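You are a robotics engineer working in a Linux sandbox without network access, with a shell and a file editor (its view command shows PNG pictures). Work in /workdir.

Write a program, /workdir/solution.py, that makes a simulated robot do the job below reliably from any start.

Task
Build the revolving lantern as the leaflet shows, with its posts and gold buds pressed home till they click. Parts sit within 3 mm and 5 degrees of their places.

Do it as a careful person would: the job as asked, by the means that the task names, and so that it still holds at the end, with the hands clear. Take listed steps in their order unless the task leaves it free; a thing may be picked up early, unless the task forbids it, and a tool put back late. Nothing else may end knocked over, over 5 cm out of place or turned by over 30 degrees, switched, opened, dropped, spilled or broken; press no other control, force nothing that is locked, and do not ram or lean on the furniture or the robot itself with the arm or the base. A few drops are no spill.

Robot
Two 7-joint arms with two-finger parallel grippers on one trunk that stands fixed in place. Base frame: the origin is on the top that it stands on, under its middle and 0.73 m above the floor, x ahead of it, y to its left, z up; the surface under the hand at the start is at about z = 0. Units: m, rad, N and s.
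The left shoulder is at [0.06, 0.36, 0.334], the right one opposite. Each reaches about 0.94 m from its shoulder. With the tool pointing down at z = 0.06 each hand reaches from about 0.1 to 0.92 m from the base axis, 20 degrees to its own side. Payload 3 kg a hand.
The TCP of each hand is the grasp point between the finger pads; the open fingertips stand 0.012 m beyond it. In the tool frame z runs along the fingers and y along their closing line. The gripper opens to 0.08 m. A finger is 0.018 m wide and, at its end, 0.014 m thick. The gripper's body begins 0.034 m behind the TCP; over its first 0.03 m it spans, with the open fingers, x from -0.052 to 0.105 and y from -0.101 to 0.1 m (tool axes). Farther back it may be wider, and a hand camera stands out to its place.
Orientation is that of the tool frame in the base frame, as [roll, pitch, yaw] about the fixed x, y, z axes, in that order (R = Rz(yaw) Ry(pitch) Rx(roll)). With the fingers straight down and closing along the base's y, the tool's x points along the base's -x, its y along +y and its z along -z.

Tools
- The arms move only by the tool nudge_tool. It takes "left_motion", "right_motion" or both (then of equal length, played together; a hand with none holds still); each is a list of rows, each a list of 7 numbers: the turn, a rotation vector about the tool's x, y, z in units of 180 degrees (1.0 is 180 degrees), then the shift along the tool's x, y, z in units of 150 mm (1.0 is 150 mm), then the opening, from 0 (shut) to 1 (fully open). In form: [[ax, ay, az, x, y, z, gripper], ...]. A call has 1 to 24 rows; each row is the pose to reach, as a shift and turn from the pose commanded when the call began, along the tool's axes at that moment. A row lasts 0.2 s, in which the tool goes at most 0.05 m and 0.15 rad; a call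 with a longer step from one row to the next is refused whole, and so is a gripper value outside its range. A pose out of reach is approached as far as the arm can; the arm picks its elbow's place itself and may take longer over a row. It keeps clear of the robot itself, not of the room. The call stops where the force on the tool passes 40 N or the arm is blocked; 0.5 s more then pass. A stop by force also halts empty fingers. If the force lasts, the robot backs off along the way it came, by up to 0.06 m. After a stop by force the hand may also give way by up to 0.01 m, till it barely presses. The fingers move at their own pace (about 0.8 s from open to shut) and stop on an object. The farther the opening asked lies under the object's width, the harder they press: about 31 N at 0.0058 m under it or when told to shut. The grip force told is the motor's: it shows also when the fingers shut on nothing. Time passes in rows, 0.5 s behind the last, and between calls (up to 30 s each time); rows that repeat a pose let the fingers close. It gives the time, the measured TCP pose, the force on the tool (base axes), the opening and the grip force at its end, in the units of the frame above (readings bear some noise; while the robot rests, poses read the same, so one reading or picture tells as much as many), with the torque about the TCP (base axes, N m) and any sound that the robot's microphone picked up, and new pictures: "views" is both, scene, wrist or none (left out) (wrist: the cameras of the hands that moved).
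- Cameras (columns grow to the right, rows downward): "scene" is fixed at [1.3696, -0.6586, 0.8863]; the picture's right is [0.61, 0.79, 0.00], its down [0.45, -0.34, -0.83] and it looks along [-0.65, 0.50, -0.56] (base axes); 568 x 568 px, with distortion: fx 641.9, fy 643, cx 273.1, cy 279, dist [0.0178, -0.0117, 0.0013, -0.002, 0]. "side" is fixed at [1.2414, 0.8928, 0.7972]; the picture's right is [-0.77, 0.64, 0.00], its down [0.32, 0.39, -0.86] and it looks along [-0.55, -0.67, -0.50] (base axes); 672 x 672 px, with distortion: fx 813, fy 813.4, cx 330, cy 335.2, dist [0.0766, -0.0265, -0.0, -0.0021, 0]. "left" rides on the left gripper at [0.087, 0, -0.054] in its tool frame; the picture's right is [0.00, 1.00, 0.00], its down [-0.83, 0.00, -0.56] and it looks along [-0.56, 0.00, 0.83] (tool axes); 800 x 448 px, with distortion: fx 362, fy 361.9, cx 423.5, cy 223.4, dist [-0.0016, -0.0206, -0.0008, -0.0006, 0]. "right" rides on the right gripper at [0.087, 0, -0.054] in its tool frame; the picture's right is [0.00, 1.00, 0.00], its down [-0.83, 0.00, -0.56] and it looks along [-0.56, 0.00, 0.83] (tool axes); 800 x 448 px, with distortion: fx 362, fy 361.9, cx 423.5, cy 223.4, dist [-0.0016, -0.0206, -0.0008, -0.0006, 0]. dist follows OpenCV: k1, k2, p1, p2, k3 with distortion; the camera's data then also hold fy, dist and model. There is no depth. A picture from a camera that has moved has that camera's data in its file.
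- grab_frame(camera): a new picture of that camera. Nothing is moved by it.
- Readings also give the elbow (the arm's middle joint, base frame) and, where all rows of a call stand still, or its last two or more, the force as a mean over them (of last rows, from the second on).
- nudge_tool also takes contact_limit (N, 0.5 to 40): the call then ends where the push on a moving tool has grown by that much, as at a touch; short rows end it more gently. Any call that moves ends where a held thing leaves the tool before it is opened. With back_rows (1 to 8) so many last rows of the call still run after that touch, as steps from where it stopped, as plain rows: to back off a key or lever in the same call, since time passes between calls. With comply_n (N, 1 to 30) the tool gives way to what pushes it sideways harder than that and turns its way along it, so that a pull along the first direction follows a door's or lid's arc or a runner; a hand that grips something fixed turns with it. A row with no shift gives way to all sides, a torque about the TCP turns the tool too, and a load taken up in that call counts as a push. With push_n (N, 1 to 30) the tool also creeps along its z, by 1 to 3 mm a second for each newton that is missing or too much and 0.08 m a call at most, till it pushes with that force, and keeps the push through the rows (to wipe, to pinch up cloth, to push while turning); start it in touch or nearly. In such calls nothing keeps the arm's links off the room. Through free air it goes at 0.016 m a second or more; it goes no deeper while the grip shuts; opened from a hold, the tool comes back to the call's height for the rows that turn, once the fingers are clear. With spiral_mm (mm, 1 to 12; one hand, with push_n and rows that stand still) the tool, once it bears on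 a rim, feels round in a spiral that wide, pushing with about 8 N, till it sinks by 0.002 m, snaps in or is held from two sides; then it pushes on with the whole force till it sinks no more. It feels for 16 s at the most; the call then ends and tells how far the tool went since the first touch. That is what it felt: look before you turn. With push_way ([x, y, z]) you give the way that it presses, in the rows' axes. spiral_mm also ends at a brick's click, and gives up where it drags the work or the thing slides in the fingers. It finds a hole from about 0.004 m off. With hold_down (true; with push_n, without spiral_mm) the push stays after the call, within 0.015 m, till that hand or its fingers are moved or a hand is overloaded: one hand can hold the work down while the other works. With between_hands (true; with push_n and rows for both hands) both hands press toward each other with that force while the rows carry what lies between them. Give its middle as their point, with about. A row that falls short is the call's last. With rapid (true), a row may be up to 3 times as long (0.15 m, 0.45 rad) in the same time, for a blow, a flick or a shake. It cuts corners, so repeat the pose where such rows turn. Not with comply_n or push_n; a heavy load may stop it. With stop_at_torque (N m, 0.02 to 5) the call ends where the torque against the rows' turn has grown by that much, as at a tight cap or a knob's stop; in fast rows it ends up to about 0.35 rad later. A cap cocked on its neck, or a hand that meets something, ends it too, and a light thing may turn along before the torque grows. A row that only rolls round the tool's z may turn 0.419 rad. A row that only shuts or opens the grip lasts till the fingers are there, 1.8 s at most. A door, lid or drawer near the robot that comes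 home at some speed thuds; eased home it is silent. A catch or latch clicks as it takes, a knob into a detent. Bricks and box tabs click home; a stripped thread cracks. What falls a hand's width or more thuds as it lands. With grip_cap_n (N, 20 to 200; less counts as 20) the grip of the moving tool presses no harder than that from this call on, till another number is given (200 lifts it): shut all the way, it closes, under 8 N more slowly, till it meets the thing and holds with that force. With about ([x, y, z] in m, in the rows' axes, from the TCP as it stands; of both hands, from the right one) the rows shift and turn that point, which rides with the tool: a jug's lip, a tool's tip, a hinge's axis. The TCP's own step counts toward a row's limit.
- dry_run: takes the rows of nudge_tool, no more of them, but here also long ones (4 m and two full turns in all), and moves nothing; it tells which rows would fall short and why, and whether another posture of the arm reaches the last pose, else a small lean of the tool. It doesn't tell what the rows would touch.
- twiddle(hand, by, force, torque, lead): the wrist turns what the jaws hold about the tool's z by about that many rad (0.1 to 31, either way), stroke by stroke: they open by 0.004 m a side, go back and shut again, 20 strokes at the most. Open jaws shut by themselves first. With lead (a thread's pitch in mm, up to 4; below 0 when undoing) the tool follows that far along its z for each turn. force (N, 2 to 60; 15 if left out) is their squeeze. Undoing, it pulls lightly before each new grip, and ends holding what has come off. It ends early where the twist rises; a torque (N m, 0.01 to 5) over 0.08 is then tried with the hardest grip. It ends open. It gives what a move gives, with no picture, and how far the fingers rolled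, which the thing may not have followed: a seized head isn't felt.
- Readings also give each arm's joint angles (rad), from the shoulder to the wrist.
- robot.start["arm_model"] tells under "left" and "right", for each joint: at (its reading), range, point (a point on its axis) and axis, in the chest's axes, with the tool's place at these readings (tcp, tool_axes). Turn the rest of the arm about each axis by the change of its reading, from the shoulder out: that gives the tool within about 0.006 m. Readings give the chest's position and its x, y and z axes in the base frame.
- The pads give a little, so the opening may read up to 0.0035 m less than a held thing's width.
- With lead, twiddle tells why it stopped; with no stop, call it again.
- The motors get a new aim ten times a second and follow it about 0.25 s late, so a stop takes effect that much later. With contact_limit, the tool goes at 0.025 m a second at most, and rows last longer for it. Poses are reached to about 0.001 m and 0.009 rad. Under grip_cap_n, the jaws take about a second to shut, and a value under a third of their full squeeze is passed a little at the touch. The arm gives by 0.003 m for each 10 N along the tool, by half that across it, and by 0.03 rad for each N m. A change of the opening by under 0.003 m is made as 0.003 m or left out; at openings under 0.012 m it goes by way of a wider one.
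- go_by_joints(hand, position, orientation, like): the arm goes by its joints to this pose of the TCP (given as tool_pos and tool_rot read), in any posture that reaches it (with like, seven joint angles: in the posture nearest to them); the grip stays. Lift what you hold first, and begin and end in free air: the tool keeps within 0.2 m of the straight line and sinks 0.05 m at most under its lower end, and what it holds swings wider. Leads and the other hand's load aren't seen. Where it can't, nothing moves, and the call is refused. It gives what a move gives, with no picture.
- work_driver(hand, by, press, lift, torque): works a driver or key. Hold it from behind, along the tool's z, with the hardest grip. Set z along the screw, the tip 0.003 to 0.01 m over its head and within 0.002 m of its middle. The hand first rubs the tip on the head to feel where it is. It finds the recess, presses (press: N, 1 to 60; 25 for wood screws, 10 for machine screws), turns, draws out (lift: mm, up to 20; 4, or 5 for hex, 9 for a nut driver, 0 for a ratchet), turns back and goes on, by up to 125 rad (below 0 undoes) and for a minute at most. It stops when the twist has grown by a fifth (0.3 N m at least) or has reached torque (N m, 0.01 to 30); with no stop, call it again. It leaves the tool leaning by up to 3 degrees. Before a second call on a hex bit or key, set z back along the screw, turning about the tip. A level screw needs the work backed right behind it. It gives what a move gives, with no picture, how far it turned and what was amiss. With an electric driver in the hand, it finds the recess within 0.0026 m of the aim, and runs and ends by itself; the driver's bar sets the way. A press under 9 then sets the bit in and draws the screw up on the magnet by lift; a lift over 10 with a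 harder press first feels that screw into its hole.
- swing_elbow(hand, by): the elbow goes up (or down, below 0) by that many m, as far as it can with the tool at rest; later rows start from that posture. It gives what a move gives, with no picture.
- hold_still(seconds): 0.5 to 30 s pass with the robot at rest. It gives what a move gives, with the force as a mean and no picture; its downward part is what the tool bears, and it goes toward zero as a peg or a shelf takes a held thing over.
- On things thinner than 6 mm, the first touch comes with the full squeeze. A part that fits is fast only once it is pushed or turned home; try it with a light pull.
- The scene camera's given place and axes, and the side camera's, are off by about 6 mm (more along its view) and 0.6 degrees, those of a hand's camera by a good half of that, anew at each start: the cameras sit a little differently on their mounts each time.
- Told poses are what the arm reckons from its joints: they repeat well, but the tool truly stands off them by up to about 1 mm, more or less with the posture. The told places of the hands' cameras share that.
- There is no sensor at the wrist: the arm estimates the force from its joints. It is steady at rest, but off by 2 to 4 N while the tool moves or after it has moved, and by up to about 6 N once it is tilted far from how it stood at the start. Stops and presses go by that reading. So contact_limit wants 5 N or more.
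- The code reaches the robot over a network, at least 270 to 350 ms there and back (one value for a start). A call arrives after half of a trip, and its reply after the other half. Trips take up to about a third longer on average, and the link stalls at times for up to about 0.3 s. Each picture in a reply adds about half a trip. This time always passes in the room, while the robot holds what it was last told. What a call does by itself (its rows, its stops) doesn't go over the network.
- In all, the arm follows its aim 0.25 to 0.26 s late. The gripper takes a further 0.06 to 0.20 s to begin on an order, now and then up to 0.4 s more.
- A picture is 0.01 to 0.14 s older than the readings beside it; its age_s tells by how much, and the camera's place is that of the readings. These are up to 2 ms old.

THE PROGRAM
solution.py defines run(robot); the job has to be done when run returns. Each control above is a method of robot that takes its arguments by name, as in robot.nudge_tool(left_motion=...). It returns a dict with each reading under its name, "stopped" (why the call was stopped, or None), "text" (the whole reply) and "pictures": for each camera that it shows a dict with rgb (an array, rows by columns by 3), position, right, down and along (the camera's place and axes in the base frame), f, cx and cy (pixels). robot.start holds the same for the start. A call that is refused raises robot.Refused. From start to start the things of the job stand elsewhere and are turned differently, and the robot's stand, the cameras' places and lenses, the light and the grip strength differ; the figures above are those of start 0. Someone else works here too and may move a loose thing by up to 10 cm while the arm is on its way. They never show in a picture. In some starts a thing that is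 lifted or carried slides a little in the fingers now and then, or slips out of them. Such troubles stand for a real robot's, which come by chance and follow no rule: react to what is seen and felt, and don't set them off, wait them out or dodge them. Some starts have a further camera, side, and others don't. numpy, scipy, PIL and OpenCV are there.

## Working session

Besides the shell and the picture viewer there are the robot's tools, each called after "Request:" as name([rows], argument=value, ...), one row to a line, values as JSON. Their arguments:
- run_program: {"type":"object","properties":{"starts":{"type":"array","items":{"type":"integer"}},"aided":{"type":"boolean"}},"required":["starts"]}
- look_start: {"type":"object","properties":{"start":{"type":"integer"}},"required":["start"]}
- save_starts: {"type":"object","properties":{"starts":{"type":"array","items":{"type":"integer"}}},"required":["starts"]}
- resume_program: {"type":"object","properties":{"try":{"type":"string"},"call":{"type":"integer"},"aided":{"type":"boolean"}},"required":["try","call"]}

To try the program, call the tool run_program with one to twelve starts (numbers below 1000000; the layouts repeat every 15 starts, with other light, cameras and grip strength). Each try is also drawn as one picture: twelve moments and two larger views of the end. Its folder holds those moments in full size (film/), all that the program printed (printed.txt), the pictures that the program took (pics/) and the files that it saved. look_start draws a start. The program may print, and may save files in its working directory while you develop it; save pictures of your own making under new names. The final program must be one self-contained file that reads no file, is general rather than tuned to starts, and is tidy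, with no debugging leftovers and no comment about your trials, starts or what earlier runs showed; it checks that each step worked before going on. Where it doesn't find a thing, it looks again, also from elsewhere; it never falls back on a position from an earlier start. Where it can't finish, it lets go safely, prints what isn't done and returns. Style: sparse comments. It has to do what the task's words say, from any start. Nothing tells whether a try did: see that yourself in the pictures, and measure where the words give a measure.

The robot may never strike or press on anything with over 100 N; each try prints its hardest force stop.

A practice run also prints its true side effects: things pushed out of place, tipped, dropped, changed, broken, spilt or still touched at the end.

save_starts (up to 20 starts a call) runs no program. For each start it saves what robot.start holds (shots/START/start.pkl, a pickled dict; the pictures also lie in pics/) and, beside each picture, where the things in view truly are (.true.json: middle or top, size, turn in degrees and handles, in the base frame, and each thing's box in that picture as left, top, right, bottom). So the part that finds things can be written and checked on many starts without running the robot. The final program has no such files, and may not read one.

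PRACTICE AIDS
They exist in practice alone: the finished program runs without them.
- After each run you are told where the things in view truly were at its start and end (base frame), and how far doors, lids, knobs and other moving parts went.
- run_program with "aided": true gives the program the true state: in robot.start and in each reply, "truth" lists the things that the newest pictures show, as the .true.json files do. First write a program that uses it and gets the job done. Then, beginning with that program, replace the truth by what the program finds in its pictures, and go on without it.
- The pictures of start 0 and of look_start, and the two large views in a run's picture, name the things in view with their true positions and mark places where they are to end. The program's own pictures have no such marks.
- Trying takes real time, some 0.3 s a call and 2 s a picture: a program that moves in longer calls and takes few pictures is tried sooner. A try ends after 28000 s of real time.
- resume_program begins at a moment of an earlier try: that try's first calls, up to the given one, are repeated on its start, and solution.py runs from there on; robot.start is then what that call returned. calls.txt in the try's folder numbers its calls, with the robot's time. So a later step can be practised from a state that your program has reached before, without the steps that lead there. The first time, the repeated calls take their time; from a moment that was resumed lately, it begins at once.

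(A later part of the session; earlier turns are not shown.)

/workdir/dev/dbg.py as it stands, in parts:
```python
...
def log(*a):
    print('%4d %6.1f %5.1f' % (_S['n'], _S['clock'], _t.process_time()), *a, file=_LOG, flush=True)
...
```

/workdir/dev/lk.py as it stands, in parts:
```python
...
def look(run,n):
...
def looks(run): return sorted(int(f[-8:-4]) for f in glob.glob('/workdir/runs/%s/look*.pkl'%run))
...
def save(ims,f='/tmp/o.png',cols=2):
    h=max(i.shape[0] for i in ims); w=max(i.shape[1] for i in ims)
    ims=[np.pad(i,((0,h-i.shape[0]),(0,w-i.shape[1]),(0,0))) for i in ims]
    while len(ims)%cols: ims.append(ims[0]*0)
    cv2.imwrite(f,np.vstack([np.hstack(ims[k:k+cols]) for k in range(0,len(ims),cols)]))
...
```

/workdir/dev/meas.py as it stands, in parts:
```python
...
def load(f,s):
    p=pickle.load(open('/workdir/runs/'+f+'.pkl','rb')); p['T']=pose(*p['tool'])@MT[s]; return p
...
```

Request:
run_program(starts=[1130,1131,1132,1133,1134,1135,1136,1137,1138,1139,1140,1141], aided=true)

```text
start 1130: the program ran to its end; ended at 302 s after 145 calls; force stops 0; side effects: none; picture: runs/031_start1130/film.png
truly, at the start (base frame, m): pivot lamp middle [0.552, -0.108, 0.068], turned -10.0 degrees; fish drum middle [0.564, 0.216, 0.065], turned 165.0 degrees; yellow screen middle [0.41, -0.317, 0.086], turned -180.0 degrees; yellow screen middle [0.41, -0.207, 0.086], turned -180.0 degrees; pink screen middle [0.41, -0.262, 0.086], turned -180.0 degrees; pink screen middle [0.41, -0.152, 0.086], turned -180.0 degrees; lantern top frame middle [0.42, 0.385, 0.029], turned 90.0 degrees; lantern post middle [0.55, -0.32, 0.102], turned 90.0 degrees; lantern post middle [0.55, -0.265, 0.102], turned 90.0 degrees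; lantern post middle [0.55, -0.21, 0.102], turned 90.0 degrees; lantern post middle [0.55, -0.155, 0.102], turned 90.0 degrees; gold bud middle [0.67, 0.32, 0.011], turned 40.0 degrees; gold bud middle [0.654, 0.196, 0.011], turned -7.0 degrees; gold bud middle [0.355, 0.097, 0.023], turned -94.0 degrees; gold bud middle [0.588, 0.466, 0.023], turned -66.0 degrees; lantern base middle [0.475, 0.055, 0.03], turned 90.0 degrees
truly, at the end (base frame, m): pivot lamp middle [0.552, -0.108, 0.068], turned -10.0 degrees; fish drum middle [0.564, 0.216, 0.065], turned 165.0 degrees; yellow screen middle [0.41, -0.317, 0.086], turned -180.0 degrees; yellow screen middle [0.41, -0.207, 0.086], turned -180.0 degrees; pink screen middle [0.41, -0.262, 0.086], turned -180.0 degrees; pink screen middle [0.41, -0.152, 0.086], turned -180.0 degrees; lantern top frame middle [0.42, 0.385, 0.029], turned 90.0 degrees; lantern post middle [0.55, -0.32, 0.102], turned 90.0 degrees; lantern post middle [0.543, -0.013, 0.114], turned 90.0 degrees; lantern post middle [0.543, 0.123, 0.114], turned 90.0 degrees; lantern post middle [0.407, 0.123, 0.114], turned -180.0 degrees; gold bud middle [0.67, 0.32, 0.011], turned 40.0 degrees; gold bud middle [0.654, 0.196, 0.011], turned -7.0 degrees; gold bud middle [0.356, 0.097, 0.023], turned -94.0 degrees; gold bud middle [0.588, 0.466, 0.023], turned -66.0 degrees; lime middle [0.42, -0.63, 0.111], turned 100.0 degrees
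Trying again: the post has slipped out.
The lantern is built.

start 1131: the program ran to its end; ended at 229 s after 102 calls; force stops 0; side effects: none; picture: runs/031_start1131/film.png
truly, at the start (base frame, m): pivot lamp middle [0.569, 0.247, 0.068], turned -76.0 degrees; fish drum middle [0.418, 0.312, 0.065], turned -88.0 degrees; yellow screen middle [0.41, -0.267, 0.086], turned -180.0 degrees; yellow screen middle [0.41, -0.157, 0.086], turned -180.0 degrees; pink screen middle [0.41, -0.212, 0.086], turned -180.0 degrees; pink screen middle [0.41, -0.102, 0.086], turned -180.0 degrees; lantern top frame middle [0.425, 0.466, 0.029], turned -98.0 degrees; lantern post middle [0.55, -0.27, 0.102], turned 90.0 degrees; lantern post middle [0.55, -0.215, 0.102], turned 90.0 degrees; lantern post middle [0.55, -0.16, 0.102], turned 90.0 degrees; lantern post middle [0.55, -0.105, 0.102], turned 90.0 degrees; gold bud middle [0.335, 0.198, 0.024], turned 0.0 degrees; gold bud middle [0.594, 0.291, 0.023], turned -139.0 degrees; gold bud middle [0.515, 0.305, 0.023], turned 159.0 degrees; gold bud middle [0.518, 0.238, 0.023], turned 129.0 degrees; lantern base middle [0.475, 0.105, 0.03], turned 90.0 degrees
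truly, at the end (base frame, m): pivot lamp middle [0.569, 0.247, 0.068], turned -76.0 degrees; fish drum middle [0.418, 0.312, 0.065], turned -88.0 degrees; yellow screen middle [0.41, -0.267, 0.086], turned 180.0 degrees; yellow screen middle [0.41, -0.157, 0.086], turned 180.0 degrees; pink screen middle [0.41, -0.212, 0.086], turned 180.0 degrees; pink screen middle [0.41, -0.102, 0.086], turned 180.0 degrees; lantern top frame middle [0.425, 0.466, 0.029], turned -98.0 degrees; lantern post middle [0.55, -0.27, 0.102], turned 90.0 degrees; lantern post middle [0.55, -0.215, 0.102], turned 90.0 degrees; lantern post middle [0.55, -0.16, 0.102], turned 90.0 degrees; lantern post middle [0.407, 0.173, 0.114], turned 90.0 degrees; gold bud middle [0.335, 0.198, 0.024], turned 0.0 degrees; gold bud middle [0.594, 0.291, 0.023], turned -139.0 degrees; gold bud middle [0.515, 0.305, 0.023], turned 159.0 degrees; gold bud middle [0.518, 0.238, 0.023], turned 129.0 degrees; lime middle [0.42, -0.58, 0.111], turned 100.0 degrees
Trying again: the post has slipped out.
The lantern is built.

start 1132: the program ran to its end; ended at 207 s after 95 calls; force stops 0; side effects: none; picture: runs/031_start1132/film.png
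truly, at the start (base frame, m): pivot lamp middle [0.615, -0.076, 0.068], turned 143.0 degrees; fish drum middle [0.407, 0.104, 0.065], turned -1.0 degrees; yellow screen middle [0.41, -0.417, 0.086], turned -180.0 degrees; yellow screen middle [0.41, -0.307, 0.086], turned -180.0 degrees; pink screen middle [0.41, -0.362, 0.086], turned -180.0 degrees; pink screen middle [0.41, -0.252, 0.086], turned -180.0 degrees; lantern top frame middle [0.427, 0.317, 0.029], turned 163.0 degrees; lantern post middle [0.55, -0.42, 0.102], turned 90.0 degrees; lantern post middle [0.55, -0.365, 0.102], turned 90.0 degrees; lantern post middle [0.55, -0.31, 0.102], turned 90.0 degrees; lantern post middle [0.55, -0.255, 0.102], turned 90.0 degrees; gold bud middle [0.6, 0.148, 0.023], turned -89.0 degrees; gold bud middle [0.6, 0.05, 0.023], turned 170.0 degrees; gold bud middle [0.466, 0.179, 0.023], turned 64.0 degrees; gold bud middle [0.688, 0.215, 0.011], turned 118.0 degrees; lantern base middle [0.475, -0.045, 0.03], turned 90.0 degrees
truly, at the end (base frame, m): pivot lamp middle [0.615, -0.076, 0.068], turned 143.0 degrees; fish drum middle [0.407, 0.104, 0.065], turned -1.0 degrees; yellow screen middle [0.41, -0.417, 0.086], turned 180.0 degrees; yellow screen middle [0.41, -0.307, 0.086], turned 180.0 degrees; pink screen middle [0.41, -0.362, 0.086], turned 180.0 degrees; pink screen middle [0.41, -0.252, 0.086], turned 180.0 degrees; lantern top frame middle [0.427, 0.317, 0.029], turned 163.0 degrees; lantern post middle [0.55, -0.42, 0.102], turned 90.0 degrees; lantern post middle [0.55, -0.365, 0.102], turned 90.0 degrees; lantern post middle [0.55, -0.31, 0.102], turned 90.0 degrees; lantern post middle [0.407, 0.023, 0.114], turned -180.0 degrees; gold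 bud middle [0.6, 0.148, 0.023], turned -89.0 degrees; gold bud middle [0.6, 0.05, 0.023], turned 170.0 degrees; gold bud middle [0.466, 0.179, 0.023], turned 64.0 degrees; gold bud middle [0.688, 0.215, 0.011], turned 118.0 degrees; lime middle [0.42, -0.73, 0.111], turned 100.0 degrees
Trying again: the post has slipped out.
The lantern is built.

start 1133: the program ran to its end; ended at 748 s after 343 calls; force stops 0; side effects: none; picture: runs/031_start1133/film.png
truly, at the start (base frame, m): pivot lamp middle [0.617, -0.206, 0.068], turned 68.0 degrees; fish drum middle [0.653, 0.204, 0.062], turned 163.0 degrees; yellow screen middle [0.41, -0.417, 0.086], turned -180.0 degrees; yellow screen middle [0.41, -0.307, 0.086], turned -180.0 degrees; pink screen middle [0.41, -0.362, 0.086], turned -180.0 degrees; pink screen middle [0.41, -0.252, 0.086], turned -180.0 degrees; lantern top frame middle [0.436, 0.321, 0.029], turned -97.0 degrees; lantern post middle [0.55, -0.42, 0.102], turned 90.0 degrees; lantern post middle [0.55, -0.365, 0.102], turned 90.0 degrees; lantern post middle [0.55, -0.31, 0.102], turned 90.0 degrees; lantern post middle [0.55, -0.255, 0.102], turned 90.0 degrees; gold bud middle [0.499, 0.118, 0.023], turned -120.0 degrees; gold bud middle [0.658, 0.009, 0.01], turned 5.0 degrees; gold bud middle [0.446, 0.129, 0.023], turned 85.0 degrees; gold bud middle [0.342, 0.141, 0.023], turned -23.0 degrees; lantern base middle [0.475, -0.045, 0.03], turned 90.0 degrees
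truly, at the end (base frame, m): pivot lamp middle [0.617, -0.206, 0.068], turned 68.0 degrees; fish drum middle [0.653, 0.204, 0.062], turned 163.0 degrees; yellow screen middle [0.41, -0.417, 0.086], turned -180.0 degrees; yellow screen middle [0.41, -0.307, 0.086], turned -180.0 degrees; pink screen middle [0.41, -0.362, 0.086], turned -180.0 degrees; pink screen middle [0.41, -0.252, 0.086], turned -180.0 degrees; lantern top frame middle [0.436, 0.321, 0.029], turned -97.0 degrees; lantern post middle [0.542, 0.024, 0.114], turned -180.0 degrees; lantern post middle [0.543, -0.112, 0.114], turned 90.0 degrees; lantern post middle [0.54, 0.386, 0.02], turned -87.0 degrees; lantern post middle [0.406, 0.023, 0.114], turned 90.0 degrees; gold bud middle [0.499, 0.118, 0.023], turned -120.0 degrees; gold bud middle [0.658, 0.009, 0.01], turned 5.0 degrees; gold bud middle [0.446, 0.129, 0.023], turned 85.0 degrees; gold bud middle [0.342, 0.141, 0.023], turned -23.0 degrees; lime middle [0.42, -0.73, 0.111], turned 100.0 degrees
Trying again: the post has slipped out.
Trying again: the post has slipped.
Trying again: the post has slipped out.
Trying again: the post has slipped out.
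Trying again: the post is not where it was.
Trying again: the post is not where it was.
Trying again: the post is not where it was.
Stopped: the post could not be placed. Not placed: 1 x post, 1 x lamp, 1 x drum, 2 x yellow screen, 2 x pink screen, 1 x top frame, 4 x bud

start 1134: the program ran to its end; ended at 347 s after 169 calls; force stops 0; side effects: none; picture: runs/031_start1134/film.png
truly, at the start (base frame, m): pivot lamp middle [0.602, -0.182, 0.068], turned 73.0 degrees; fish drum middle [0.439, 0.277, 0.065], turned 84.0 degrees; yellow screen middle [0.41, -0.267, 0.086], turned -180.0 degrees; yellow screen middle [0.41, -0.157, 0.086], turned -180.0 degrees; pink screen middle [0.41, -0.212, 0.086], turned -180.0 degrees; pink screen middle [0.41, -0.102, 0.086], turned -180.0 degrees; lantern top frame middle [0.42, 0.435, 0.029], turned 90.0 degrees; lantern post middle [0.55, -0.27, 0.102], turned 90.0 degrees; lantern post middle [0.55, -0.215, 0.102], turned 90.0 degrees; lantern post middle [0.55, -0.16, 0.102], turned 90.0 degrees; lantern post middle [0.55, -0.105, 0.102], turned 90.0 degrees; gold bud middle [0.651, -0.068, 0.011], turned 104.0 degrees; gold bud middle [0.59, 0.103, 0.023], turned 140.0 degrees; gold bud middle [0.63, 0.467, 0.023], turned 1.0 degrees; gold bud middle [0.62, 0.316, 0.023], turned -109.0 degrees; lantern base middle [0.475, 0.105, 0.03], turned 90.0 degrees
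truly, at the end (base frame, m): pivot lamp middle [0.602, -0.182, 0.068], turned 73.0 degrees; fish drum middle [0.439, 0.277, 0.065], turned 84.0 degrees; yellow screen middle [0.41, -0.267, 0.086], turned -180.0 degrees; yellow screen middle [0.41, -0.157, 0.086], turned -180.0 degrees; pink screen middle [0.41, -0.212, 0.086], turned -180.0 degrees; pink screen middle [0.41, -0.102, 0.086], turned -180.0 degrees; lantern top frame middle [0.42, 0.435, 0.029], turned 90.0 degrees; lantern post middle [0.408, 0.037, 0.114], turned -180.0 degrees; lantern post middle [0.543, 0.173, 0.114], turned 90.0 degrees; lantern post middle [0.544, 0.037, 0.114], turned 90.0 degrees; lantern post middle [0.407, 0.173, 0.114], turned -180.0 degrees; gold bud middle [0.651, -0.068, 0.011], turned 104.0 degrees; gold bud middle [0.59, 0.103, 0.023], turned 140.0 degrees; gold bud middle [0.63, 0.467, 0.023], turned 1.0 degrees; gold bud middle [0.62, 0.316, 0.023], turned -109.0 degrees; lime middle [0.42, -0.58, 0.111], turned 100.0 degrees
Trying again: the post has slipped out.
The lantern is built.

start 1135: the program ran to its end; ended at 209 s after 96 calls; force stops 0; side effects: none; picture: runs/031_start1135/film.png
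truly, at the start (base frame, m): pivot lamp middle [0.588, -0.109, 0.068], turned 178.0 degrees; fish drum middle [0.4, 0.225, 0.065], turned 90.0 degrees; yellow screen middle [0.41, -0.317, 0.086], turned -180.0 degrees; yellow screen middle [0.41, -0.207, 0.086], turned -180.0 degrees; pink screen middle [0.41, -0.262, 0.086], turned -180.0 degrees; pink screen middle [0.41, -0.152, 0.086], turned -180.0 degrees; lantern top frame middle [0.462, 0.469, 0.029], turned 126.0 degrees; lantern post middle [0.55, -0.32, 0.102], turned 90.0 degrees; lantern post middle [0.55, -0.265, 0.102], turned 90.0 degrees; lantern post middle [0.55, -0.21, 0.102], turned 90.0 degrees; lantern post middle [0.55, -0.155, 0.102], turned 90.0 degrees; gold bud middle [0.466, 0.31, 0.023], turned -150.0 degrees; gold bud middle [0.5, 0.193, 0.023], turned -113.0 degrees; gold bud middle [0.674, 0.135, 0.01], turned -134.0 degrees; gold bud middle [0.504, 0.262, 0.023], turned -1.0 degrees; lantern base middle [0.475, 0.055, 0.03], turned 90.0 degrees
truly, at the end (base frame, m): pivot lamp middle [0.588, -0.109, 0.068], turned 178.0 degrees; fish drum middle [0.4, 0.225, 0.065], turned 90.0 degrees; yellow screen middle [0.41, -0.317, 0.086], turned 180.0 degrees; yellow screen middle [0.41, -0.207, 0.086], turned 180.0 degrees; pink screen middle [0.41, -0.262, 0.086], turned 180.0 degrees; pink screen middle [0.41, -0.152, 0.086], turned 180.0 degrees; lantern top frame middle [0.462, 0.469, 0.029], turned 126.0 degrees; lantern post middle [0.55, -0.32, 0.102], turned 90.0 degrees; lantern post middle [0.55, -0.265, 0.102], turned 90.0 degrees; lantern post middle [0.55, -0.21, 0.102], turned 90.0 degrees; lantern post middle [0.407, 0.123, 0.114], turned 90.0 degrees; gold bud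 middle [0.466, 0.31, 0.023], turned -150.0 degrees; gold bud middle [0.5, 0.193, 0.023], turned -113.0 degrees; gold bud middle [0.674, 0.135, 0.01], turned -134.0 degrees; gold bud middle [0.504, 0.262, 0.023], turned -1.0 degrees; lime middle [0.42, -0.63, 0.111], turned 100.0 degrees
Trying again: the post has slipped out.
The lantern is built.

start 1136: the program ran to its end; ended at 284 s after 140 calls; force stops 0; side effects: none; picture: runs/031_start1136/film.png
truly, at the start (base frame, m): pivot lamp middle [0.355, -0.006, 0.068], turned -6.0 degrees; fish drum middle [0.383, 0.23, 0.065], turned -179.0 degrees; yellow screen middle [0.41, -0.317, 0.086], turned -180.0 degrees; yellow screen middle [0.41, -0.207, 0.086], turned -180.0 degrees; pink screen middle [0.41, -0.262, 0.086], turned -180.0 degrees; pink screen middle [0.41, -0.152, 0.086], turned -180.0 degrees; lantern top frame middle [0.42, 0.385, 0.029], turned 90.0 degrees; lantern post middle [0.55, -0.32, 0.102], turned 90.0 degrees; lantern post middle [0.55, -0.265, 0.102], turned 90.0 degrees; lantern post middle [0.55, -0.21, 0.102], turned 90.0 degrees; lantern post middle [0.55, -0.155, 0.102], turned 90.0 degrees; gold bud middle [0.651, 0.386, 0.011], turned -109.0 degrees; gold bud middle [0.62, 0.304, 0.023], turned 179.0 degrees; gold bud middle [0.605, 0.017, 0.023], turned 47.0 degrees; gold bud middle [0.475, 0.264, 0.023], turned -180.0 degrees; lantern base middle [0.475, 0.055, 0.03], turned 90.0 degrees
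truly, at the end (base frame, m): pivot lamp middle [0.355, -0.006, 0.068], turned -6.0 degrees; fish drum middle [0.383, 0.23, 0.065], turned -179.0 degrees; yellow screen middle [0.41, -0.317, 0.086], turned -180.0 degrees; yellow screen middle [0.41, -0.207, 0.086], turned -180.0 degrees; pink screen middle [0.41, -0.262, 0.086], turned -180.0 degrees; pink screen middle [0.41, -0.152, 0.086], turned -180.0 degrees; lantern top frame middle [0.42, 0.385, 0.029], turned 90.0 degrees; lantern post middle [0.55, -0.32, 0.102], turned 90.0 degrees; lantern post middle [0.543, -0.013, 0.114], turned -180.0 degrees; lantern post middle [0.544, 0.123, 0.114], turned 90.0 degrees; lantern post middle [0.408, 0.123, 0.114], turned 180.0 degrees; gold bud middle [0.651, 0.386, 0.011], turned -109.0 degrees; gold bud middle [0.62, 0.304, 0.023], turned 179.0 degrees; gold bud middle [0.605, 0.017, 0.023], turned 47.0 degrees; gold bud middle [0.475, 0.264, 0.023], turned -180.0 degrees; lime middle [0.42, -0.63, 0.111], turned 100.0 degrees
Trying again: the post has slipped out.
The lantern is built.

start 1137: the program ran to its end; ended at 328 s after 159 calls; force stops 0; side effects: none; picture: runs/031_start1137/film.png
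truly, at the start (base frame, m): pivot lamp middle [0.6, -0.076, 0.068], turned 122.0 degrees; fish drum middle [0.438, 0.225, 0.065], turned 134.0 degrees; yellow screen middle [0.41, -0.317, 0.086], turned -180.0 degrees; yellow screen middle [0.41, -0.207, 0.086], turned -180.0 degrees; pink screen middle [0.41, -0.262, 0.086], turned -180.0 degrees; pink screen middle [0.41, -0.152, 0.086], turned -180.0 degrees; lantern top frame middle [0.457, 0.431, 0.029], turned 107.0 degrees; lantern post middle [0.55, -0.32, 0.102], turned 90.0 degrees; lantern post middle [0.55, -0.265, 0.102], turned 90.0 degrees; lantern post middle [0.55, -0.21, 0.102], turned 90.0 degrees; lantern post middle [0.55, -0.155, 0.102], turned 90.0 degrees; gold bud middle [0.611, 0.416, 0.023], turned 156.0 degrees; gold bud middle [0.605, 0.282, 0.023], turned -141.0 degrees; gold bud middle [0.611, -0.004, 0.023], turned 81.0 degrees; gold bud middle [0.682, 0.157, 0.011], turned -9.0 degrees; lantern base middle [0.475, 0.055, 0.03], turned 90.0 degrees
truly, at the end (base frame, m): pivot lamp middle [0.6, -0.076, 0.068], turned 122.0 degrees; fish drum middle [0.438, 0.225, 0.065], turned 134.0 degrees; yellow screen middle [0.41, -0.317, 0.086], turned -180.0 degrees; yellow screen middle [0.41, -0.207, 0.086], turned -180.0 degrees; pink screen middle [0.41, -0.262, 0.086], turned -180.0 degrees; pink screen middle [0.41, -0.152, 0.086], turned -180.0 degrees; lantern top frame middle [0.457, 0.431, 0.029], turned 107.0 degrees; lantern post middle [0.408, -0.013, 0.114], turned 90.0 degrees; lantern post middle [0.544, -0.012, 0.114], turned 91.0 degrees; lantern post middle [0.543, 0.124, 0.114], turned 91.0 degrees; lantern post middle [0.407, 0.123, 0.114], turned -180.0 degrees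; gold bud middle [0.611, 0.416, 0.023], turned 156.0 degrees; gold bud middle [0.605, 0.282, 0.023], turned -141.0 degrees; gold bud middle [0.611, -0.004, 0.023], turned 81.0 degrees; gold bud middle [0.682, 0.157, 0.011], turned -9.0 degrees; lime middle [0.42, -0.63, 0.111], turned 100.0 degrees
Trying again: the post has slipped out.
The lantern is built.

start 1138: the program ran to its end; ended at 221 s after 103 calls; force stops 0; side effects: none; picture: runs/031_start1138/film.png
truly, at the start (base frame, m): pivot lamp middle [0.6, -0.12, 0.068], turned -48.0 degrees; fish drum middle [0.434, 0.216, 0.065], turned 89.0 degrees; yellow screen middle [0.41, -0.317, 0.086], turned -180.0 degrees; yellow screen middle [0.41, -0.207, 0.086], turned -180.0 degrees; pink screen middle [0.41, -0.262, 0.086], turned -180.0 degrees; pink screen middle [0.41, -0.152, 0.086], turned -180.0 degrees; lantern top frame middle [0.601, 0.397, 0.029], turned -176.0 degrees; lantern post middle [0.55, -0.32, 0.102], turned 90.0 degrees; lantern post middle [0.55, -0.265, 0.102], turned 90.0 degrees; lantern post middle [0.55, -0.21, 0.102], turned 90.0 degrees; lantern post middle [0.55, -0.155, 0.102], turned 90.0 degrees; gold bud middle [0.446, 0.353, 0.023], turned -39.0 degrees; gold bud middle [0.614, -0.049, 0.023], turned -2.0 degrees; gold bud middle [0.622, 0.21, 0.023], turned 21.0 degrees; gold bud middle [0.294, 0.304, 0.011], turned -82.0 degrees; lantern base middle [0.475, 0.055, 0.03], turned 90.0 degrees
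truly, at the end (base frame, m): pivot lamp middle [0.6, -0.12, 0.068], turned -48.0 degrees; fish drum middle [0.434, 0.216, 0.065], turned 89.0 degrees; yellow screen middle [0.41, -0.317, 0.086], turned -180.0 degrees; yellow screen middle [0.41, -0.207, 0.086], turned -180.0 degrees; pink screen middle [0.41, -0.262, 0.086], turned -180.0 degrees; pink screen middle [0.41, -0.152, 0.086], turned -180.0 degrees; lantern top frame middle [0.601, 0.397, 0.029], turned -176.0 degrees; lantern post middle [0.55, -0.32, 0.102], turned 90.0 degrees; lantern post middle [0.55, -0.265, 0.102], turned 90.0 degrees; lantern post middle [0.55, -0.21, 0.102], turned 90.0 degrees; lantern post middle [0.407, 0.123, 0.114], turned 180.0 degrees; gold bud middle [0.446, 0.353, 0.023], turned -39.0 degrees; gold bud middle [0.614, -0.049, 0.023], turned -2.0 degrees; gold bud middle [0.622, 0.21, 0.023], turned 21.0 degrees; gold bud middle [0.294, 0.304, 0.011], turned -82.0 degrees; lime middle [0.42, -0.63, 0.111], turned 100.0 degrees
Trying again: the post has slipped out.
The lantern is built.

start 1139: the program ran to its end; ended at 290 s after 140 calls; force stops 0; side effects: none; picture: runs/031_start1139/film.png
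truly, at the start (base frame, m): pivot lamp middle [0.611, -0.361, 0.068], turned 33.0 degrees; fish drum middle [0.433, 0.109, 0.065], turned -9.0 degrees; yellow screen middle [0.41, -0.417, 0.086], turned -180.0 degrees; yellow screen middle [0.41, -0.307, 0.086], turned -180.0 degrees; pink screen middle [0.41, -0.362, 0.086], turned -180.0 degrees; pink screen middle [0.41, -0.252, 0.086], turned -180.0 degrees; lantern top frame middle [0.465, 0.311, 0.029], turned -95.0 degrees; lantern post middle [0.55, -0.42, 0.102], turned 90.0 degrees; lantern post middle [0.55, -0.365, 0.102], turned 90.0 degrees; lantern post middle [0.55, -0.31, 0.102], turned 90.0 degrees; lantern post middle [0.55, -0.255, 0.102], turned 90.0 degrees; gold bud middle [0.651, 0.18, 0.011], turned -92.0 degrees; gold bud middle [0.659, 0.03, 0.015], turned -13.0 degrees; gold bud middle [0.59, 0.278, 0.023], turned -155.0 degrees; gold bud middle [0.625, 0.108, 0.023], turned 129.0 degrees; lantern base middle [0.475, -0.045, 0.03], turned 90.0 degrees
truly, at the end (base frame, m): pivot lamp middle [0.611, -0.361, 0.068], turned 33.0 degrees; fish drum middle [0.433, 0.109, 0.065], turned -9.0 degrees; yellow screen middle [0.41, -0.417, 0.086], turned -180.0 degrees; yellow screen middle [0.41, -0.307, 0.086], turned -180.0 degrees; pink screen middle [0.41, -0.362, 0.086], turned -180.0 degrees; pink screen middle [0.41, -0.252, 0.086], turned -180.0 degrees; lantern top frame middle [0.465, 0.311, 0.029], turned -95.0 degrees; lantern post middle [0.55, -0.42, 0.102], turned 90.0 degrees; lantern post middle [0.543, -0.113, 0.114], turned -180.0 degrees; lantern post middle [0.542, 0.023, 0.114], turned 90.0 degrees; lantern post middle [0.406, 0.023, 0.114], turned 90.0 degrees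; gold bud middle [0.651, 0.18, 0.011], turned -92.0 degrees; gold bud middle [0.659, 0.03, 0.015], turned -13.0 degrees; gold bud middle [0.59, 0.278, 0.023], turned -155.0 degrees; gold bud middle [0.625, 0.108, 0.023], turned 129.0 degrees; lime middle [0.42, -0.73, 0.111], turned 100.0 degrees
Trying again: the post has slipped out.
The lantern is built.

start 1140: the program ran to its end; ended at 344 s after 168 calls; force stops 0; side effects: none; picture: runs/031_start1140/film.png
truly, at the start (base frame, m): pivot lamp middle [0.437, -0.207, 0.068], turned 63.0 degrees; fish drum middle [0.659, 0.014, 0.061], turned 60.0 degrees; yellow screen middle [0.41, -0.417, 0.086], turned -180.0 degrees; yellow screen middle [0.41, -0.307, 0.086], turned -180.0 degrees; pink screen middle [0.41, -0.362, 0.086], turned -180.0 degrees; pink screen middle [0.41, -0.252, 0.086], turned -180.0 degrees; lantern top frame middle [0.517, 0.361, 0.029], turned -104.0 degrees; lantern post middle [0.55, -0.42, 0.102], turned 90.0 degrees; lantern post middle [0.55, -0.365, 0.102], turned 90.0 degrees; lantern post middle [0.55, -0.31, 0.102], turned 90.0 degrees; lantern post middle [0.55, -0.255, 0.102], turned 90.0 degrees; gold bud middle [0.472, 0.082, 0.023], turned -91.0 degrees; gold bud middle [0.51, 0.152, 0.023], turned -105.0 degrees; gold bud middle [0.425, 0.111, 0.023], turned 107.0 degrees; gold bud middle [0.651, 0.223, 0.011], turned -154.0 degrees; lantern base middle [0.475, -0.045, 0.03], turned 90.0 degrees
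truly, at the end (base frame, m): pivot lamp middle [0.437, -0.207, 0.068], turned 63.0 degrees; fish drum middle [0.659, 0.014, 0.061], turned 60.0 degrees; yellow screen middle [0.41, -0.417, 0.086], turned -180.0 degrees; yellow screen middle [0.41, -0.307, 0.086], turned -180.0 degrees; pink screen middle [0.41, -0.362, 0.086], turned -180.0 degrees; pink screen middle [0.41, -0.252, 0.086], turned -180.0 degrees; lantern top frame middle [0.517, 0.361, 0.029], turned -104.0 degrees; lantern post middle [0.551, -0.42, 0.102], turned 90.0 degrees; lantern post middle [0.543, -0.113, 0.114], turned 0.0 degrees; lantern post middle [0.543, 0.023, 0.114], turned 90.0 degrees; lantern post middle [0.407, 0.023, 0.114], turned 90.0 degrees; gold bud middle [0.472, 0.082, 0.023], turned -91.0 degrees; gold bud middle [0.51, 0.152, 0.023], turned -105.0 degrees; gold bud middle [0.425, 0.111, 0.023], turned 107.0 degrees; gold bud middle [0.651, 0.223, 0.011], turned -154.0 degrees; lime middle [0.42, -0.73, 0.111], turned 100.0 degrees
Trying again: the post has slipped.
Trying again: the post has slipped out.
The lantern is built.

start 1141: the program ran to its end; ended at 333 s after 165 calls; force stops 0; side effects: none; picture: runs/031_start1141/film.png
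truly, at the start (base frame, m): pivot lamp middle [0.613, -0.076, 0.068], turned -132.0 degrees; fish drum middle [0.454, 0.211, 0.065], turned -170.0 degrees; yellow screen middle [0.41, -0.317, 0.086], turned -180.0 degrees; yellow screen middle [0.41, -0.207, 0.086], turned -180.0 degrees; pink screen middle [0.41, -0.262, 0.086], turned -180.0 degrees; pink screen middle [0.41, -0.152, 0.086], turned -180.0 degrees; lantern top frame middle [0.42, 0.385, 0.029], turned 90.0 degrees; lantern post middle [0.55, -0.32, 0.102], turned 90.0 degrees; lantern post middle [0.55, -0.265, 0.102], turned 90.0 degrees; lantern post middle [0.55, -0.21, 0.102], turned 90.0 degrees; lantern post middle [0.55, -0.155, 0.102], turned 90.0 degrees; gold bud middle [0.528, 0.452, 0.023], turned -40.0 degrees; gold bud middle [0.593, 0.109, 0.023], turned 167.0 degrees; gold bud middle [0.334, 0.272, 0.023], turned 153.0 degrees; gold bud middle [0.574, 0.301, 0.023], turned 29.0 degrees; lantern base middle [0.475, 0.055, 0.03], turned 90.0 degrees
truly, at the end (base frame, m): pivot lamp middle [0.613, -0.076, 0.068], turned -132.0 degrees; fish drum middle [0.454, 0.211, 0.065], turned -170.0 degrees; yellow screen middle [0.41, -0.317, 0.086], turned -180.0 degrees; yellow screen middle [0.41, -0.207, 0.086], turned -180.0 degrees; pink screen middle [0.41, -0.262, 0.086], turned -180.0 degrees; pink screen middle [0.41, -0.152, 0.086], turned -180.0 degrees; lantern top frame middle [0.42, 0.385, 0.029], turned 90.0 degrees; lantern post middle [0.407, -0.013, 0.114], turned 90.0 degrees; lantern post middle [0.543, -0.014, 0.114], turned 90.0 degrees; lantern post middle [0.544, 0.122, 0.114], turned 90.0 degrees; lantern post middle [0.408, 0.123, 0.114], turned -180.0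 degrees; gold bud middle [0.528, 0.452, 0.023], turned -40.0 degrees; gold bud middle [0.593, 0.109, 0.023], turned 167.0 degrees; gold bud middle [0.334, 0.272, 0.023], turned 153.0 degrees; gold bud middle [0.574, 0.301, 0.023], turned 29.0 degrees; lime middle [0.42, -0.63, 0.111], turned 100.0 degrees
Trying again: the post has slipped out.
The lantern is built.
```

```bash
cd /workdir; grep -vE "track_lantern|nudge_tool" runs/031_start1133/log.txt | sed -n '/DROP/,$p' | cut -c1-190; grep -hE "DROP|shift" runs/031_start11{30,31,32,34,35,36,37,38,39,40,41}/log.txt | cut -c1-150
```

```text
 100  212.9  31.3 DROP post [ 569.7 -232.5  222.5]
 103  218.1  31.3   ! cross the post has slipped out
 103  218.1  31.3   ! insert the post has slipped out
 103  218.1  31.3 free_hands 
 104  219.7  31.3 search ['post']
 115  242.1  37.5   search -> [0]
 115  242.1  38.0 insert post right cost 2.9 pick([ 549.9 -365.1  162.4] y92 l0) place([543.   23.4 172.5] y180 l0)
 118  253.9  38.1   track_part -> share 0.67 moved [ 0.5  0.4 -0.5] 1.2deg ERR [0.5 0.5 0.9] tilt 0.7/0.0
 120  257.3  38.3   track_part -> share 0.71 moved [-0.7 -0.9  1.6] 0.9deg ERR [-0.2 -0.3  2.5] tilt 0.1/0.0
 124  265.1  38.3   ! insert the post has slipped
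 124  265.1  38.3 free_hands 
 126  267.3  38.4   track_load -> slip [-0.7  0.1 -0.7] [ 0.1 -0.1  0. ] open 5.8 ERR [ 0.5 -0.7 -1.9] tilt 0.1/0.0 foot [  74.4 -320.    17.5]
 130  277.2  39.0 insert post right cost 3.3 pick([ 549.9 -420.3  161.5] y-87 l0) place([543.   23.4 172.5] y-0 l0)
 133  284.8  39.1   track_part -> share 0.79 moved [-0.5 -0.7 -0.3] 2.1deg ERR [-0.4 -0.9  0.2] tilt 0.7/0.0
 135  288.2  39.2   track_part -> share 0.79 moved [0.6 0.9 1.8] 0.8deg ERR [0.2 0.  1.9] tilt 0.2/0.0
 140  296.8  39.4   track_load -> slip [-0.2  0.   0.2] [ 0.1  0.2 -0.1] open 16.0 ERR [0.1 0.1 2.2] tilt 0.5/0.0 foot [  75.3 -374.5   36.6]
 144  305.8  39.8   track_load -> slip [-0.2  0.1  0.3] [ 0.1 -0.  -0. ] open 16.0 ERR [0.7 0.1 1.3] tilt 0.2/0.0 foot [68.1 67.5 21.9]
 146  308.8  40.2   track_load -> slip [-0.1  0.1  0.2] [ 0.1 -0.1 -0. ] open 16.0 ERR [ 0.3 -0.5  1.9] tilt 0.2/0.0 foot [68.8 68.  10.3]
 149  313.1  40.6   track_load -> slip [-0.1  0.1  0.2] [ 0.1 -0.  -0. ] open 16.0 ERR [ 0.  -0.5  1.7] tilt 0.2/0.0 foot [68.6 67.8 10.3]
 156  327.8  40.6   insert -> share 0.76 moved [-0.1  0.1 -0.1] 0.0deg
 156  327.8  40.9 insert post right cost 2.3 pick([ 550.5 -365.3  163.5] y0 l0) place([ 543.  -112.3  172.6] y0 l0)
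 159  333.6  41.0   track_part -> share 0.66 moved [-0.3  0.7 -0.6] 0.9deg ERR [0.1 0.5 1.9] tilt 0.3/0.0
 161  337.0  41.1   track_part -> share 0.74 moved [ 0.3 -0.3 -0.7] 0.6deg ERR [0.5 0.1 1.2] tilt 0.2/0.0
 166  345.8  41.2   track_load -> slip [-0.3  0.1 -0.4] [ 0.1  0.3 -0. ] open 16.0 ERR [0.2 0.5 1.4] tilt 0.6/0.0 foot [  73.8 -320.3   35.7]
 169  352.4  41.8   track_load -> slip [ 0.5  0.1 -0.8] [0.1 0.  0. ] open 16.0 ERR [0.3 0.2 0.9] tilt 0.1/0.0 foot [ 67.3 -67.8  21.4]
 171  355.5  42.2   track_load -> slip [ 0.4  0.1 -0.8] [ 0.1 -0.   0. ] open 16.0 ERR [-0.2  0.4  0.6] tilt 0.1/0.0 foot [ 67.9 -67.6  10.3]
 176  366.1  42.3   insert -> share 0.70 moved [-0.  -0.1 -0.2] 0.0deg
 176  366.1  46.0 shift post right cost 13.8 pick([ 568.4 -233.5   45.4] y180 l4) place([474.8 194.6  29. ] y-180 l0)
 181  381.6  46.2   track_part -> share 0.54 moved [ 0.4 -0.4 -0.3] 1.2deg ERR [ 0.3 -0.9  1.5] tilt 86.8/87.0
 183  385.1  46.3   track_part -> share 0.46 moved [-1.   0.6 -0.9] 0.5deg ERR [-0.7 -0.3  0.5] tilt 86.5/87.0
 188  393.9  46.4   track_load -> slip [-0.2  0.2 -0.3] [-0.1 -0.   0.1] open 15.0 ERR [-1.2 -0.1  0.3] tilt 86.6/87.0 foot [ 115.1 -189.8   54.6]
 188  393.9  46.4 park left
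 196  415.2  47.4 shift post right cost 5.5 pick([388.3 194.5  26.3] y-0 l0) place([ 610.7 -310.9  122. ] y-90 l90)
 201  426.9  47.5   track_part -> share 0.82 moved [ 0.3 -0.  -0.4] 1.7deg ERR [-0.4 -0.5 -0.7] tilt 89.9/89.0
 203  430.4  47.6   track_part -> share 0.67 moved [-0.3  0.3  0.7] 0.6deg ERR [-0.8 -0.3 -0. ] tilt 89.6/89.0
 207  437.1  47.7   ! shift the post has slipped out
 207  437.1  47.7 free_hands 
 208  438.8  47.7 search ['post']
 209  439.8  47.7 park right
 222  465.8  55.0   search -> [0]
 222  465.8  55.9 shift post left cost 5.9 pick([388.7 194.2  27.4] y0 l0) place([410.8 200.1 122. ] y90 l90)
 226  483.9  56.1   track_part -> share 0.77 moved [-0.5  0.4 -0.4] 1.5deg ERR [-1.8  0.5  0.5] tilt 90.1/89.0
 228  487.4  56.2   track_part -> share 0.68 moved [-0.2 -0.   0.1] 0.9deg ERR [-2.   0.5  0.6] tilt 89.7/89.0
 233  496.5  56.3   track_load -> slip [-0.6 -0.1 -0.2] [ 0.1 -0.2 -0.1] open 15.3 ERR [-1.2 -0.4  0.4] tilt 89.9/89.0 foot [ 25.3 238.8  42.3]
 234  498.2  56.3   ! cross the post has slipped out
 234  498.2  56.3   ! shift the post has slipped out
 234  498.2  56.3 free_hands 
 235  499.9  56.3 search ['post']
 246  520.2  63.7   search -> [0]
 246  520.2  64.7 shift post left cost 5.8 pick([398.5 185.5  29.7] y-171 l4) place([590.9 320.1 122. ] y90 l90)
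 250  534.7  64.8   track_part -> share 0.75 moved [ 0.   0.1 -0.5] 2.0deg ERR [7.5 1.1 0.1] tilt 94.5/86.0
 252  538.1  64.9   track_part -> share 0.55 moved [ 0.1 -0.1 -0.1] 1.1deg ERR [ 7.6  1.1 -0. ] tilt 94.2/86.0
 257  546.9  65.0   track_load -> slip [ 0.  -0.1  0.3] [-0.3  0.1  0.1] open 15.3 ERR [ 7.   1.  -1.2] tilt 94.0/86.0 foot [-184.3  213.9   52. ]
 261  558.2  65.2   track_load -> slip [-0.4 -0.1 -0.2] [-0.1  0.1  0. ] open 15.3 ERR [0.2 1.5 7.1] tilt 0.3/179.0 foot [118.7 359.3  12.2]
 283  617.8  65.7 insert post left cost 2.6 pick([589.4 315.7 166.4] y0 l0) place([ 406.9 -112.6  172.3] y-90 l0)
 288  625.4  65.8   ! track_part the post is not where it was
 288  625.4  65.8   ! insert the post is not where it was
 288  625.4  65.8 free_hands 
 288  625.4  65.8 search ['post']
 299  645.9  73.0   search -> [0]
 299  645.9  73.2 insert post left cost 10.1 pick([529.9 356.1  36.3] y-104 l31) place([ 400.8 -112.6  170.4] y-180 l50)
 303  659.2  73.3   track_part -> share 0.21 moved [-6.5 -2.9  0.6] 1.5deg ERR [ -78.4 -154.5    9.9] tilt 80.9/87.0
 305  662.8  73.5   ! track_part the post is not where it was
 305  662.8  73.5   ! insert the post is not where it was
 305  662.8  73.5 free_hands 
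 305  662.8  73.5 search ['post']
 317  688.2  81.0   search -> [0]
 317  688.2  81.9 shift post left cost 5.2 pick([582.7 430.9  19. ] y76 l3) place([590.9 300.1 122. ] y90 l90)
 321  707.4  82.1   track_part -> share 0.71 moved [-0.4  0.3  0.1] 0.5deg ERR [-0.1 -1.8  0.6] tilt 87.7/87.0
 323  710.9  82.2   track_part -> share 0.69 moved [ 0.1 -0.2 -0.1] 0.8deg ERR [ 0.1 -2.   0.5] tilt 87.4/87.0
 328  719.6  82.3   track_load -> slip [-0.5 -0.1  0. ] [-0.1 -0.4 -0.1] open 15.3 ERR [-0.  -1.2  1.2] tilt 87.8/87.0 foot [138.7 581.5  30.2]
 333  728.0  82.5   track_load -> slip [-0.6 -0.1  0.2] [-0.1 -0.3 -0.1] open 15.3 ERR [0.1 0.2 1.8] tilt 0.2/0.0 foot [118.3 338.4  12.9]
 337  737.6  82.9 insert post left cost 2.7 pick([591.2 294.3 160.4] y0 l0) place([ 406.9 -112.6  172.3] y0 l0)
 342  745.6  83.0   ! track_part the post is not where it was
 342  745.6  83.0   ! insert the post is not where it was
 342  745.6  83.0 free_hands 
 342  745.6  83.0 free_hands 
 342  745.6  83.0 park left
 343  747.8  83.1 park right
 107  216.2  27.3 DROP post [543.  -12.2 268.6]
  60  138.5  24.8 DROP post [525.4 -15.4 234.5]
  58  125.3  23.8 DROP post [ 545.8 -235.   232. ]
 127  257.0  29.6 DROP post [491.6 -79.1 309.3]
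  57  122.8  23.5 DROP post [ 539.2 -112.2  233.5]
 101  200.8  27.8 DROP post [ 562.9 -115.7  216.9]
 122  248.6  29.0 DROP post [407.7 -12.  235.3]
  57  119.3  23.0 DROP post [485.6  18.5 234.3]
 101  206.6  27.8 DROP post [ 562.2 -253.6  217. ]
 129  260.4  29.2 DROP post [ 550.6 -420.5  324. ]
 129  253.4  29.9 DROP post [ 494.  -129.5  308.5]
```

```bash
cd /workdir && awk '$1>=328' runs/031_start1133/log.txt | cut -c1-210; sed -n '330,344p' runs/031_start1133/calls.txt | cut -c1-200; ls runs/031_start1133 | grep -E "look0(2[34]|3[0-4])"; cd dev; python3 - <<'EOF'
from lk import *
save([look('031_start1133',k)[1][0].rgb[...,::-1] for k in (328,333,342,246)])
EOF
```

```text
 328  719.6  82.3   track_load -> slip [-0.5 -0.1  0. ] [-0.1 -0.4 -0.1] open 15.3 ERR [-0.  -1.2  1.2] tilt 87.8/87.0 foot [138.7 581.5  30.2]
 333  728.0  82.5   track_load -> slip [-0.6 -0.1  0.2] [-0.1 -0.3 -0.1] open 15.3 ERR [0.1 0.2 1.8] tilt 0.2/0.0 foot [118.3 338.4  12.9]
 335  734.1  82.5       nudge_tool left lim 6 pos [591.1 300.4 124.2] F [-1.9 -1.6 -0.5] open 0.0153 stopped in row 20 (left hand): the force on the tool changed by as much as was asked; the commanded pose now 
 337  737.6  82.9 insert post left cost 2.7 pick([591.2 294.3 160.4] y0 l0) place([ 406.9 -112.6  172.3] y0 l0)
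 342  745.6  83.0   ! track_part the post is not where it was
 342  745.6  83.0   ! insert the post is not where it was
 342  745.6  83.0 free_hands 
 342  745.6  83.0 free_hands 
 342  745.6  83.0 park left
 343  747.8  83.1 park right
330 723.5 s go_by_joints
331 725.3 s go_by_joints
332 726.9 s nudge_tool
333 728.0 s nudge_tool
334 729.2 s nudge_tool
335 734.1 s nudge_tool
336 735.6 s nudge_tool
337 737.6 s nudge_tool
338 739.3 s nudge_tool
339 740.8 s nudge_tool
340 742.6 s go_by_joints
341 744.5 s go_by_joints
342 745.6 s nudge_tool
343 747.8 s go_by_joints
look0233.pkl
look0238.pkl
look0240.pkl
look0242.pkl
look0244.pkl
look0246.pkl
look0303.pkl
look0305.pkl
look0309.pkl
look0311.pkl
look0313.pkl
look0315.pkl
look0317.pkl
look0321.pkl
look0323.pkl
look0328.pkl
look0333.pkl
look0342.pkl
```

View /tmp/o.png

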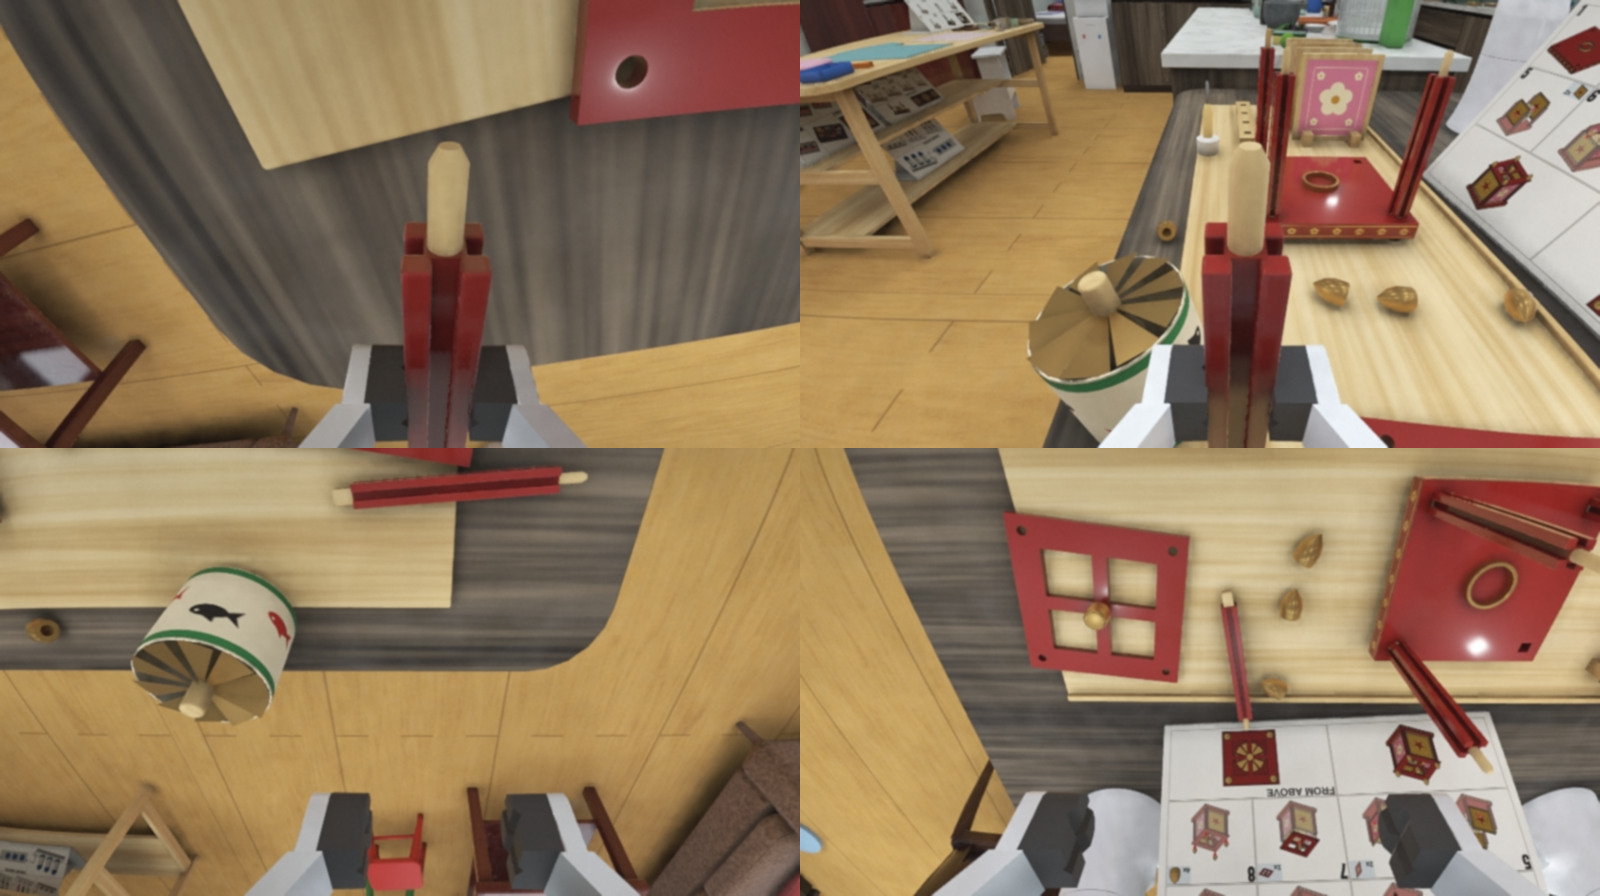

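```bash
cd /workdir && grep -hE -A9 "shift post.*l90\)" runs/0{22,24}*/log.txt | grep -E "shift post|  ! |insert post" | cut -c1-130 | head -30; cd dev; cat > t58.py <<'EOF'
# collect views of lying posts with truth
from lk import *
cases=[]
for f in sorted(glob.glob('/workdir/runs/0[23]*/log.txt')):
    run=f.split('/')[-2]; ns=looks(run); seen={}
    for n in ns:
        try: d=pickle.load(open('/workdir/runs/%s/look%04d.pkl'%(run,n),'rb'))
        except Exception: continue
        if not d['truth'] or d['loads']: continue
        for t in d['truth']:
            if 'post' in t['name'] and 45<t.get('tilt',0)<135 and t['centre'][2]>0:
                seen.setdefault(tuple(np.round(t['centre'],2)),[t,[]])[1].append(n)
    for t,L in seen.values():
        if len(L)>=3: cases.append((run,t,L)); print(run,t['centre'],t['yaw'],t['tilt'],L[:12])
pickle.dump(cases,open('/tmp/postcases.pkl','wb'))
EOF
python3 t58.py
```

```text
 137  277.7  32.6 shift post left cost 6.6 pick([717.3  98.2  15.8] y179 l9) place([570.9 322.8 152. ] y90 l90)
 159  324.3  33.3 insert post left cost 2.4 pick([571.6 314.8 160.6] y-0 l0) place([405.9 -11.5 172.4] y-91 l0)
 164  331.4  33.4   ! track_part the post is not where it was
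 175  351.6  40.3 shift post left cost 6.1 pick([700.9 262.9  17.9] y161 l9) place([550.9 342.8 122. ] y90 l90)
 195  398.7  41.1 insert post left cost 2.3 pick([550.6 334.7 160.6] y-0 l0) place([405.9 -11.5 172.4] y-1 l0)
020_start1037 [0.453, -0.113, 0.048] 12.0 90 [111, 113, 115, 117, 119, 122, 124, 140, 142, 144, 146, 148]
020_start1037 [0.408, -0.052, 0.116] 95.0 49 [140, 142, 144, 146, 148, 153, 155, 157, 159, 162, 164, 166]
022_start1065 [0.543, -0.051, 0.096] 97.0 49 [111, 113, 115, 117, 119, 122, 124, 147, 149, 171, 173, 195]
022_start1075 [0.664, 0.099, 0.015] 89.0 99 [87, 89, 91, 93, 95, 98, 100, 120, 122, 143, 145]
022_start1075 [0.679, 0.27, 0.013] 0.0 99 [164, 167, 169, 171, 173, 175, 179, 181]
024_start1098 [0.598, -0.076, 0.02] 28.0 90 [161, 163, 165, 167, 169, 173, 175, 194, 196, 221, 223]
030_start1118 [0.508, -0.275, 0.02] 0.0 90 [269, 271, 273, 275, 277, 280, 282, 284, 286, 288, 291, 293]
030_start1123 [0.332, 0.172, 0.027] -158.0 86 [120, 122, 124, 126, 128, 131, 133, 156, 158, 180, 182, 210]
031_start1133 [0.504, -0.233, 0.039] 90.0 87 [107, 109, 111, 113, 115, 118, 120, 133, 135, 159, 161, 181]
031_start1133 [0.412, 0.194, 0.021] 90.0 89 [214, 216, 218, 220, 222, 226, 228]
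031_start1133 [0.369, 0.181, 0.025] 99.0 86 [238, 240, 242, 244, 246, 250, 252]
031_start1133 [0.588, 0.454, 0.012] 165.0 87 [288, 291, 293, 295, 297, 299, 303, 305, 309, 311, 313, 315]
```

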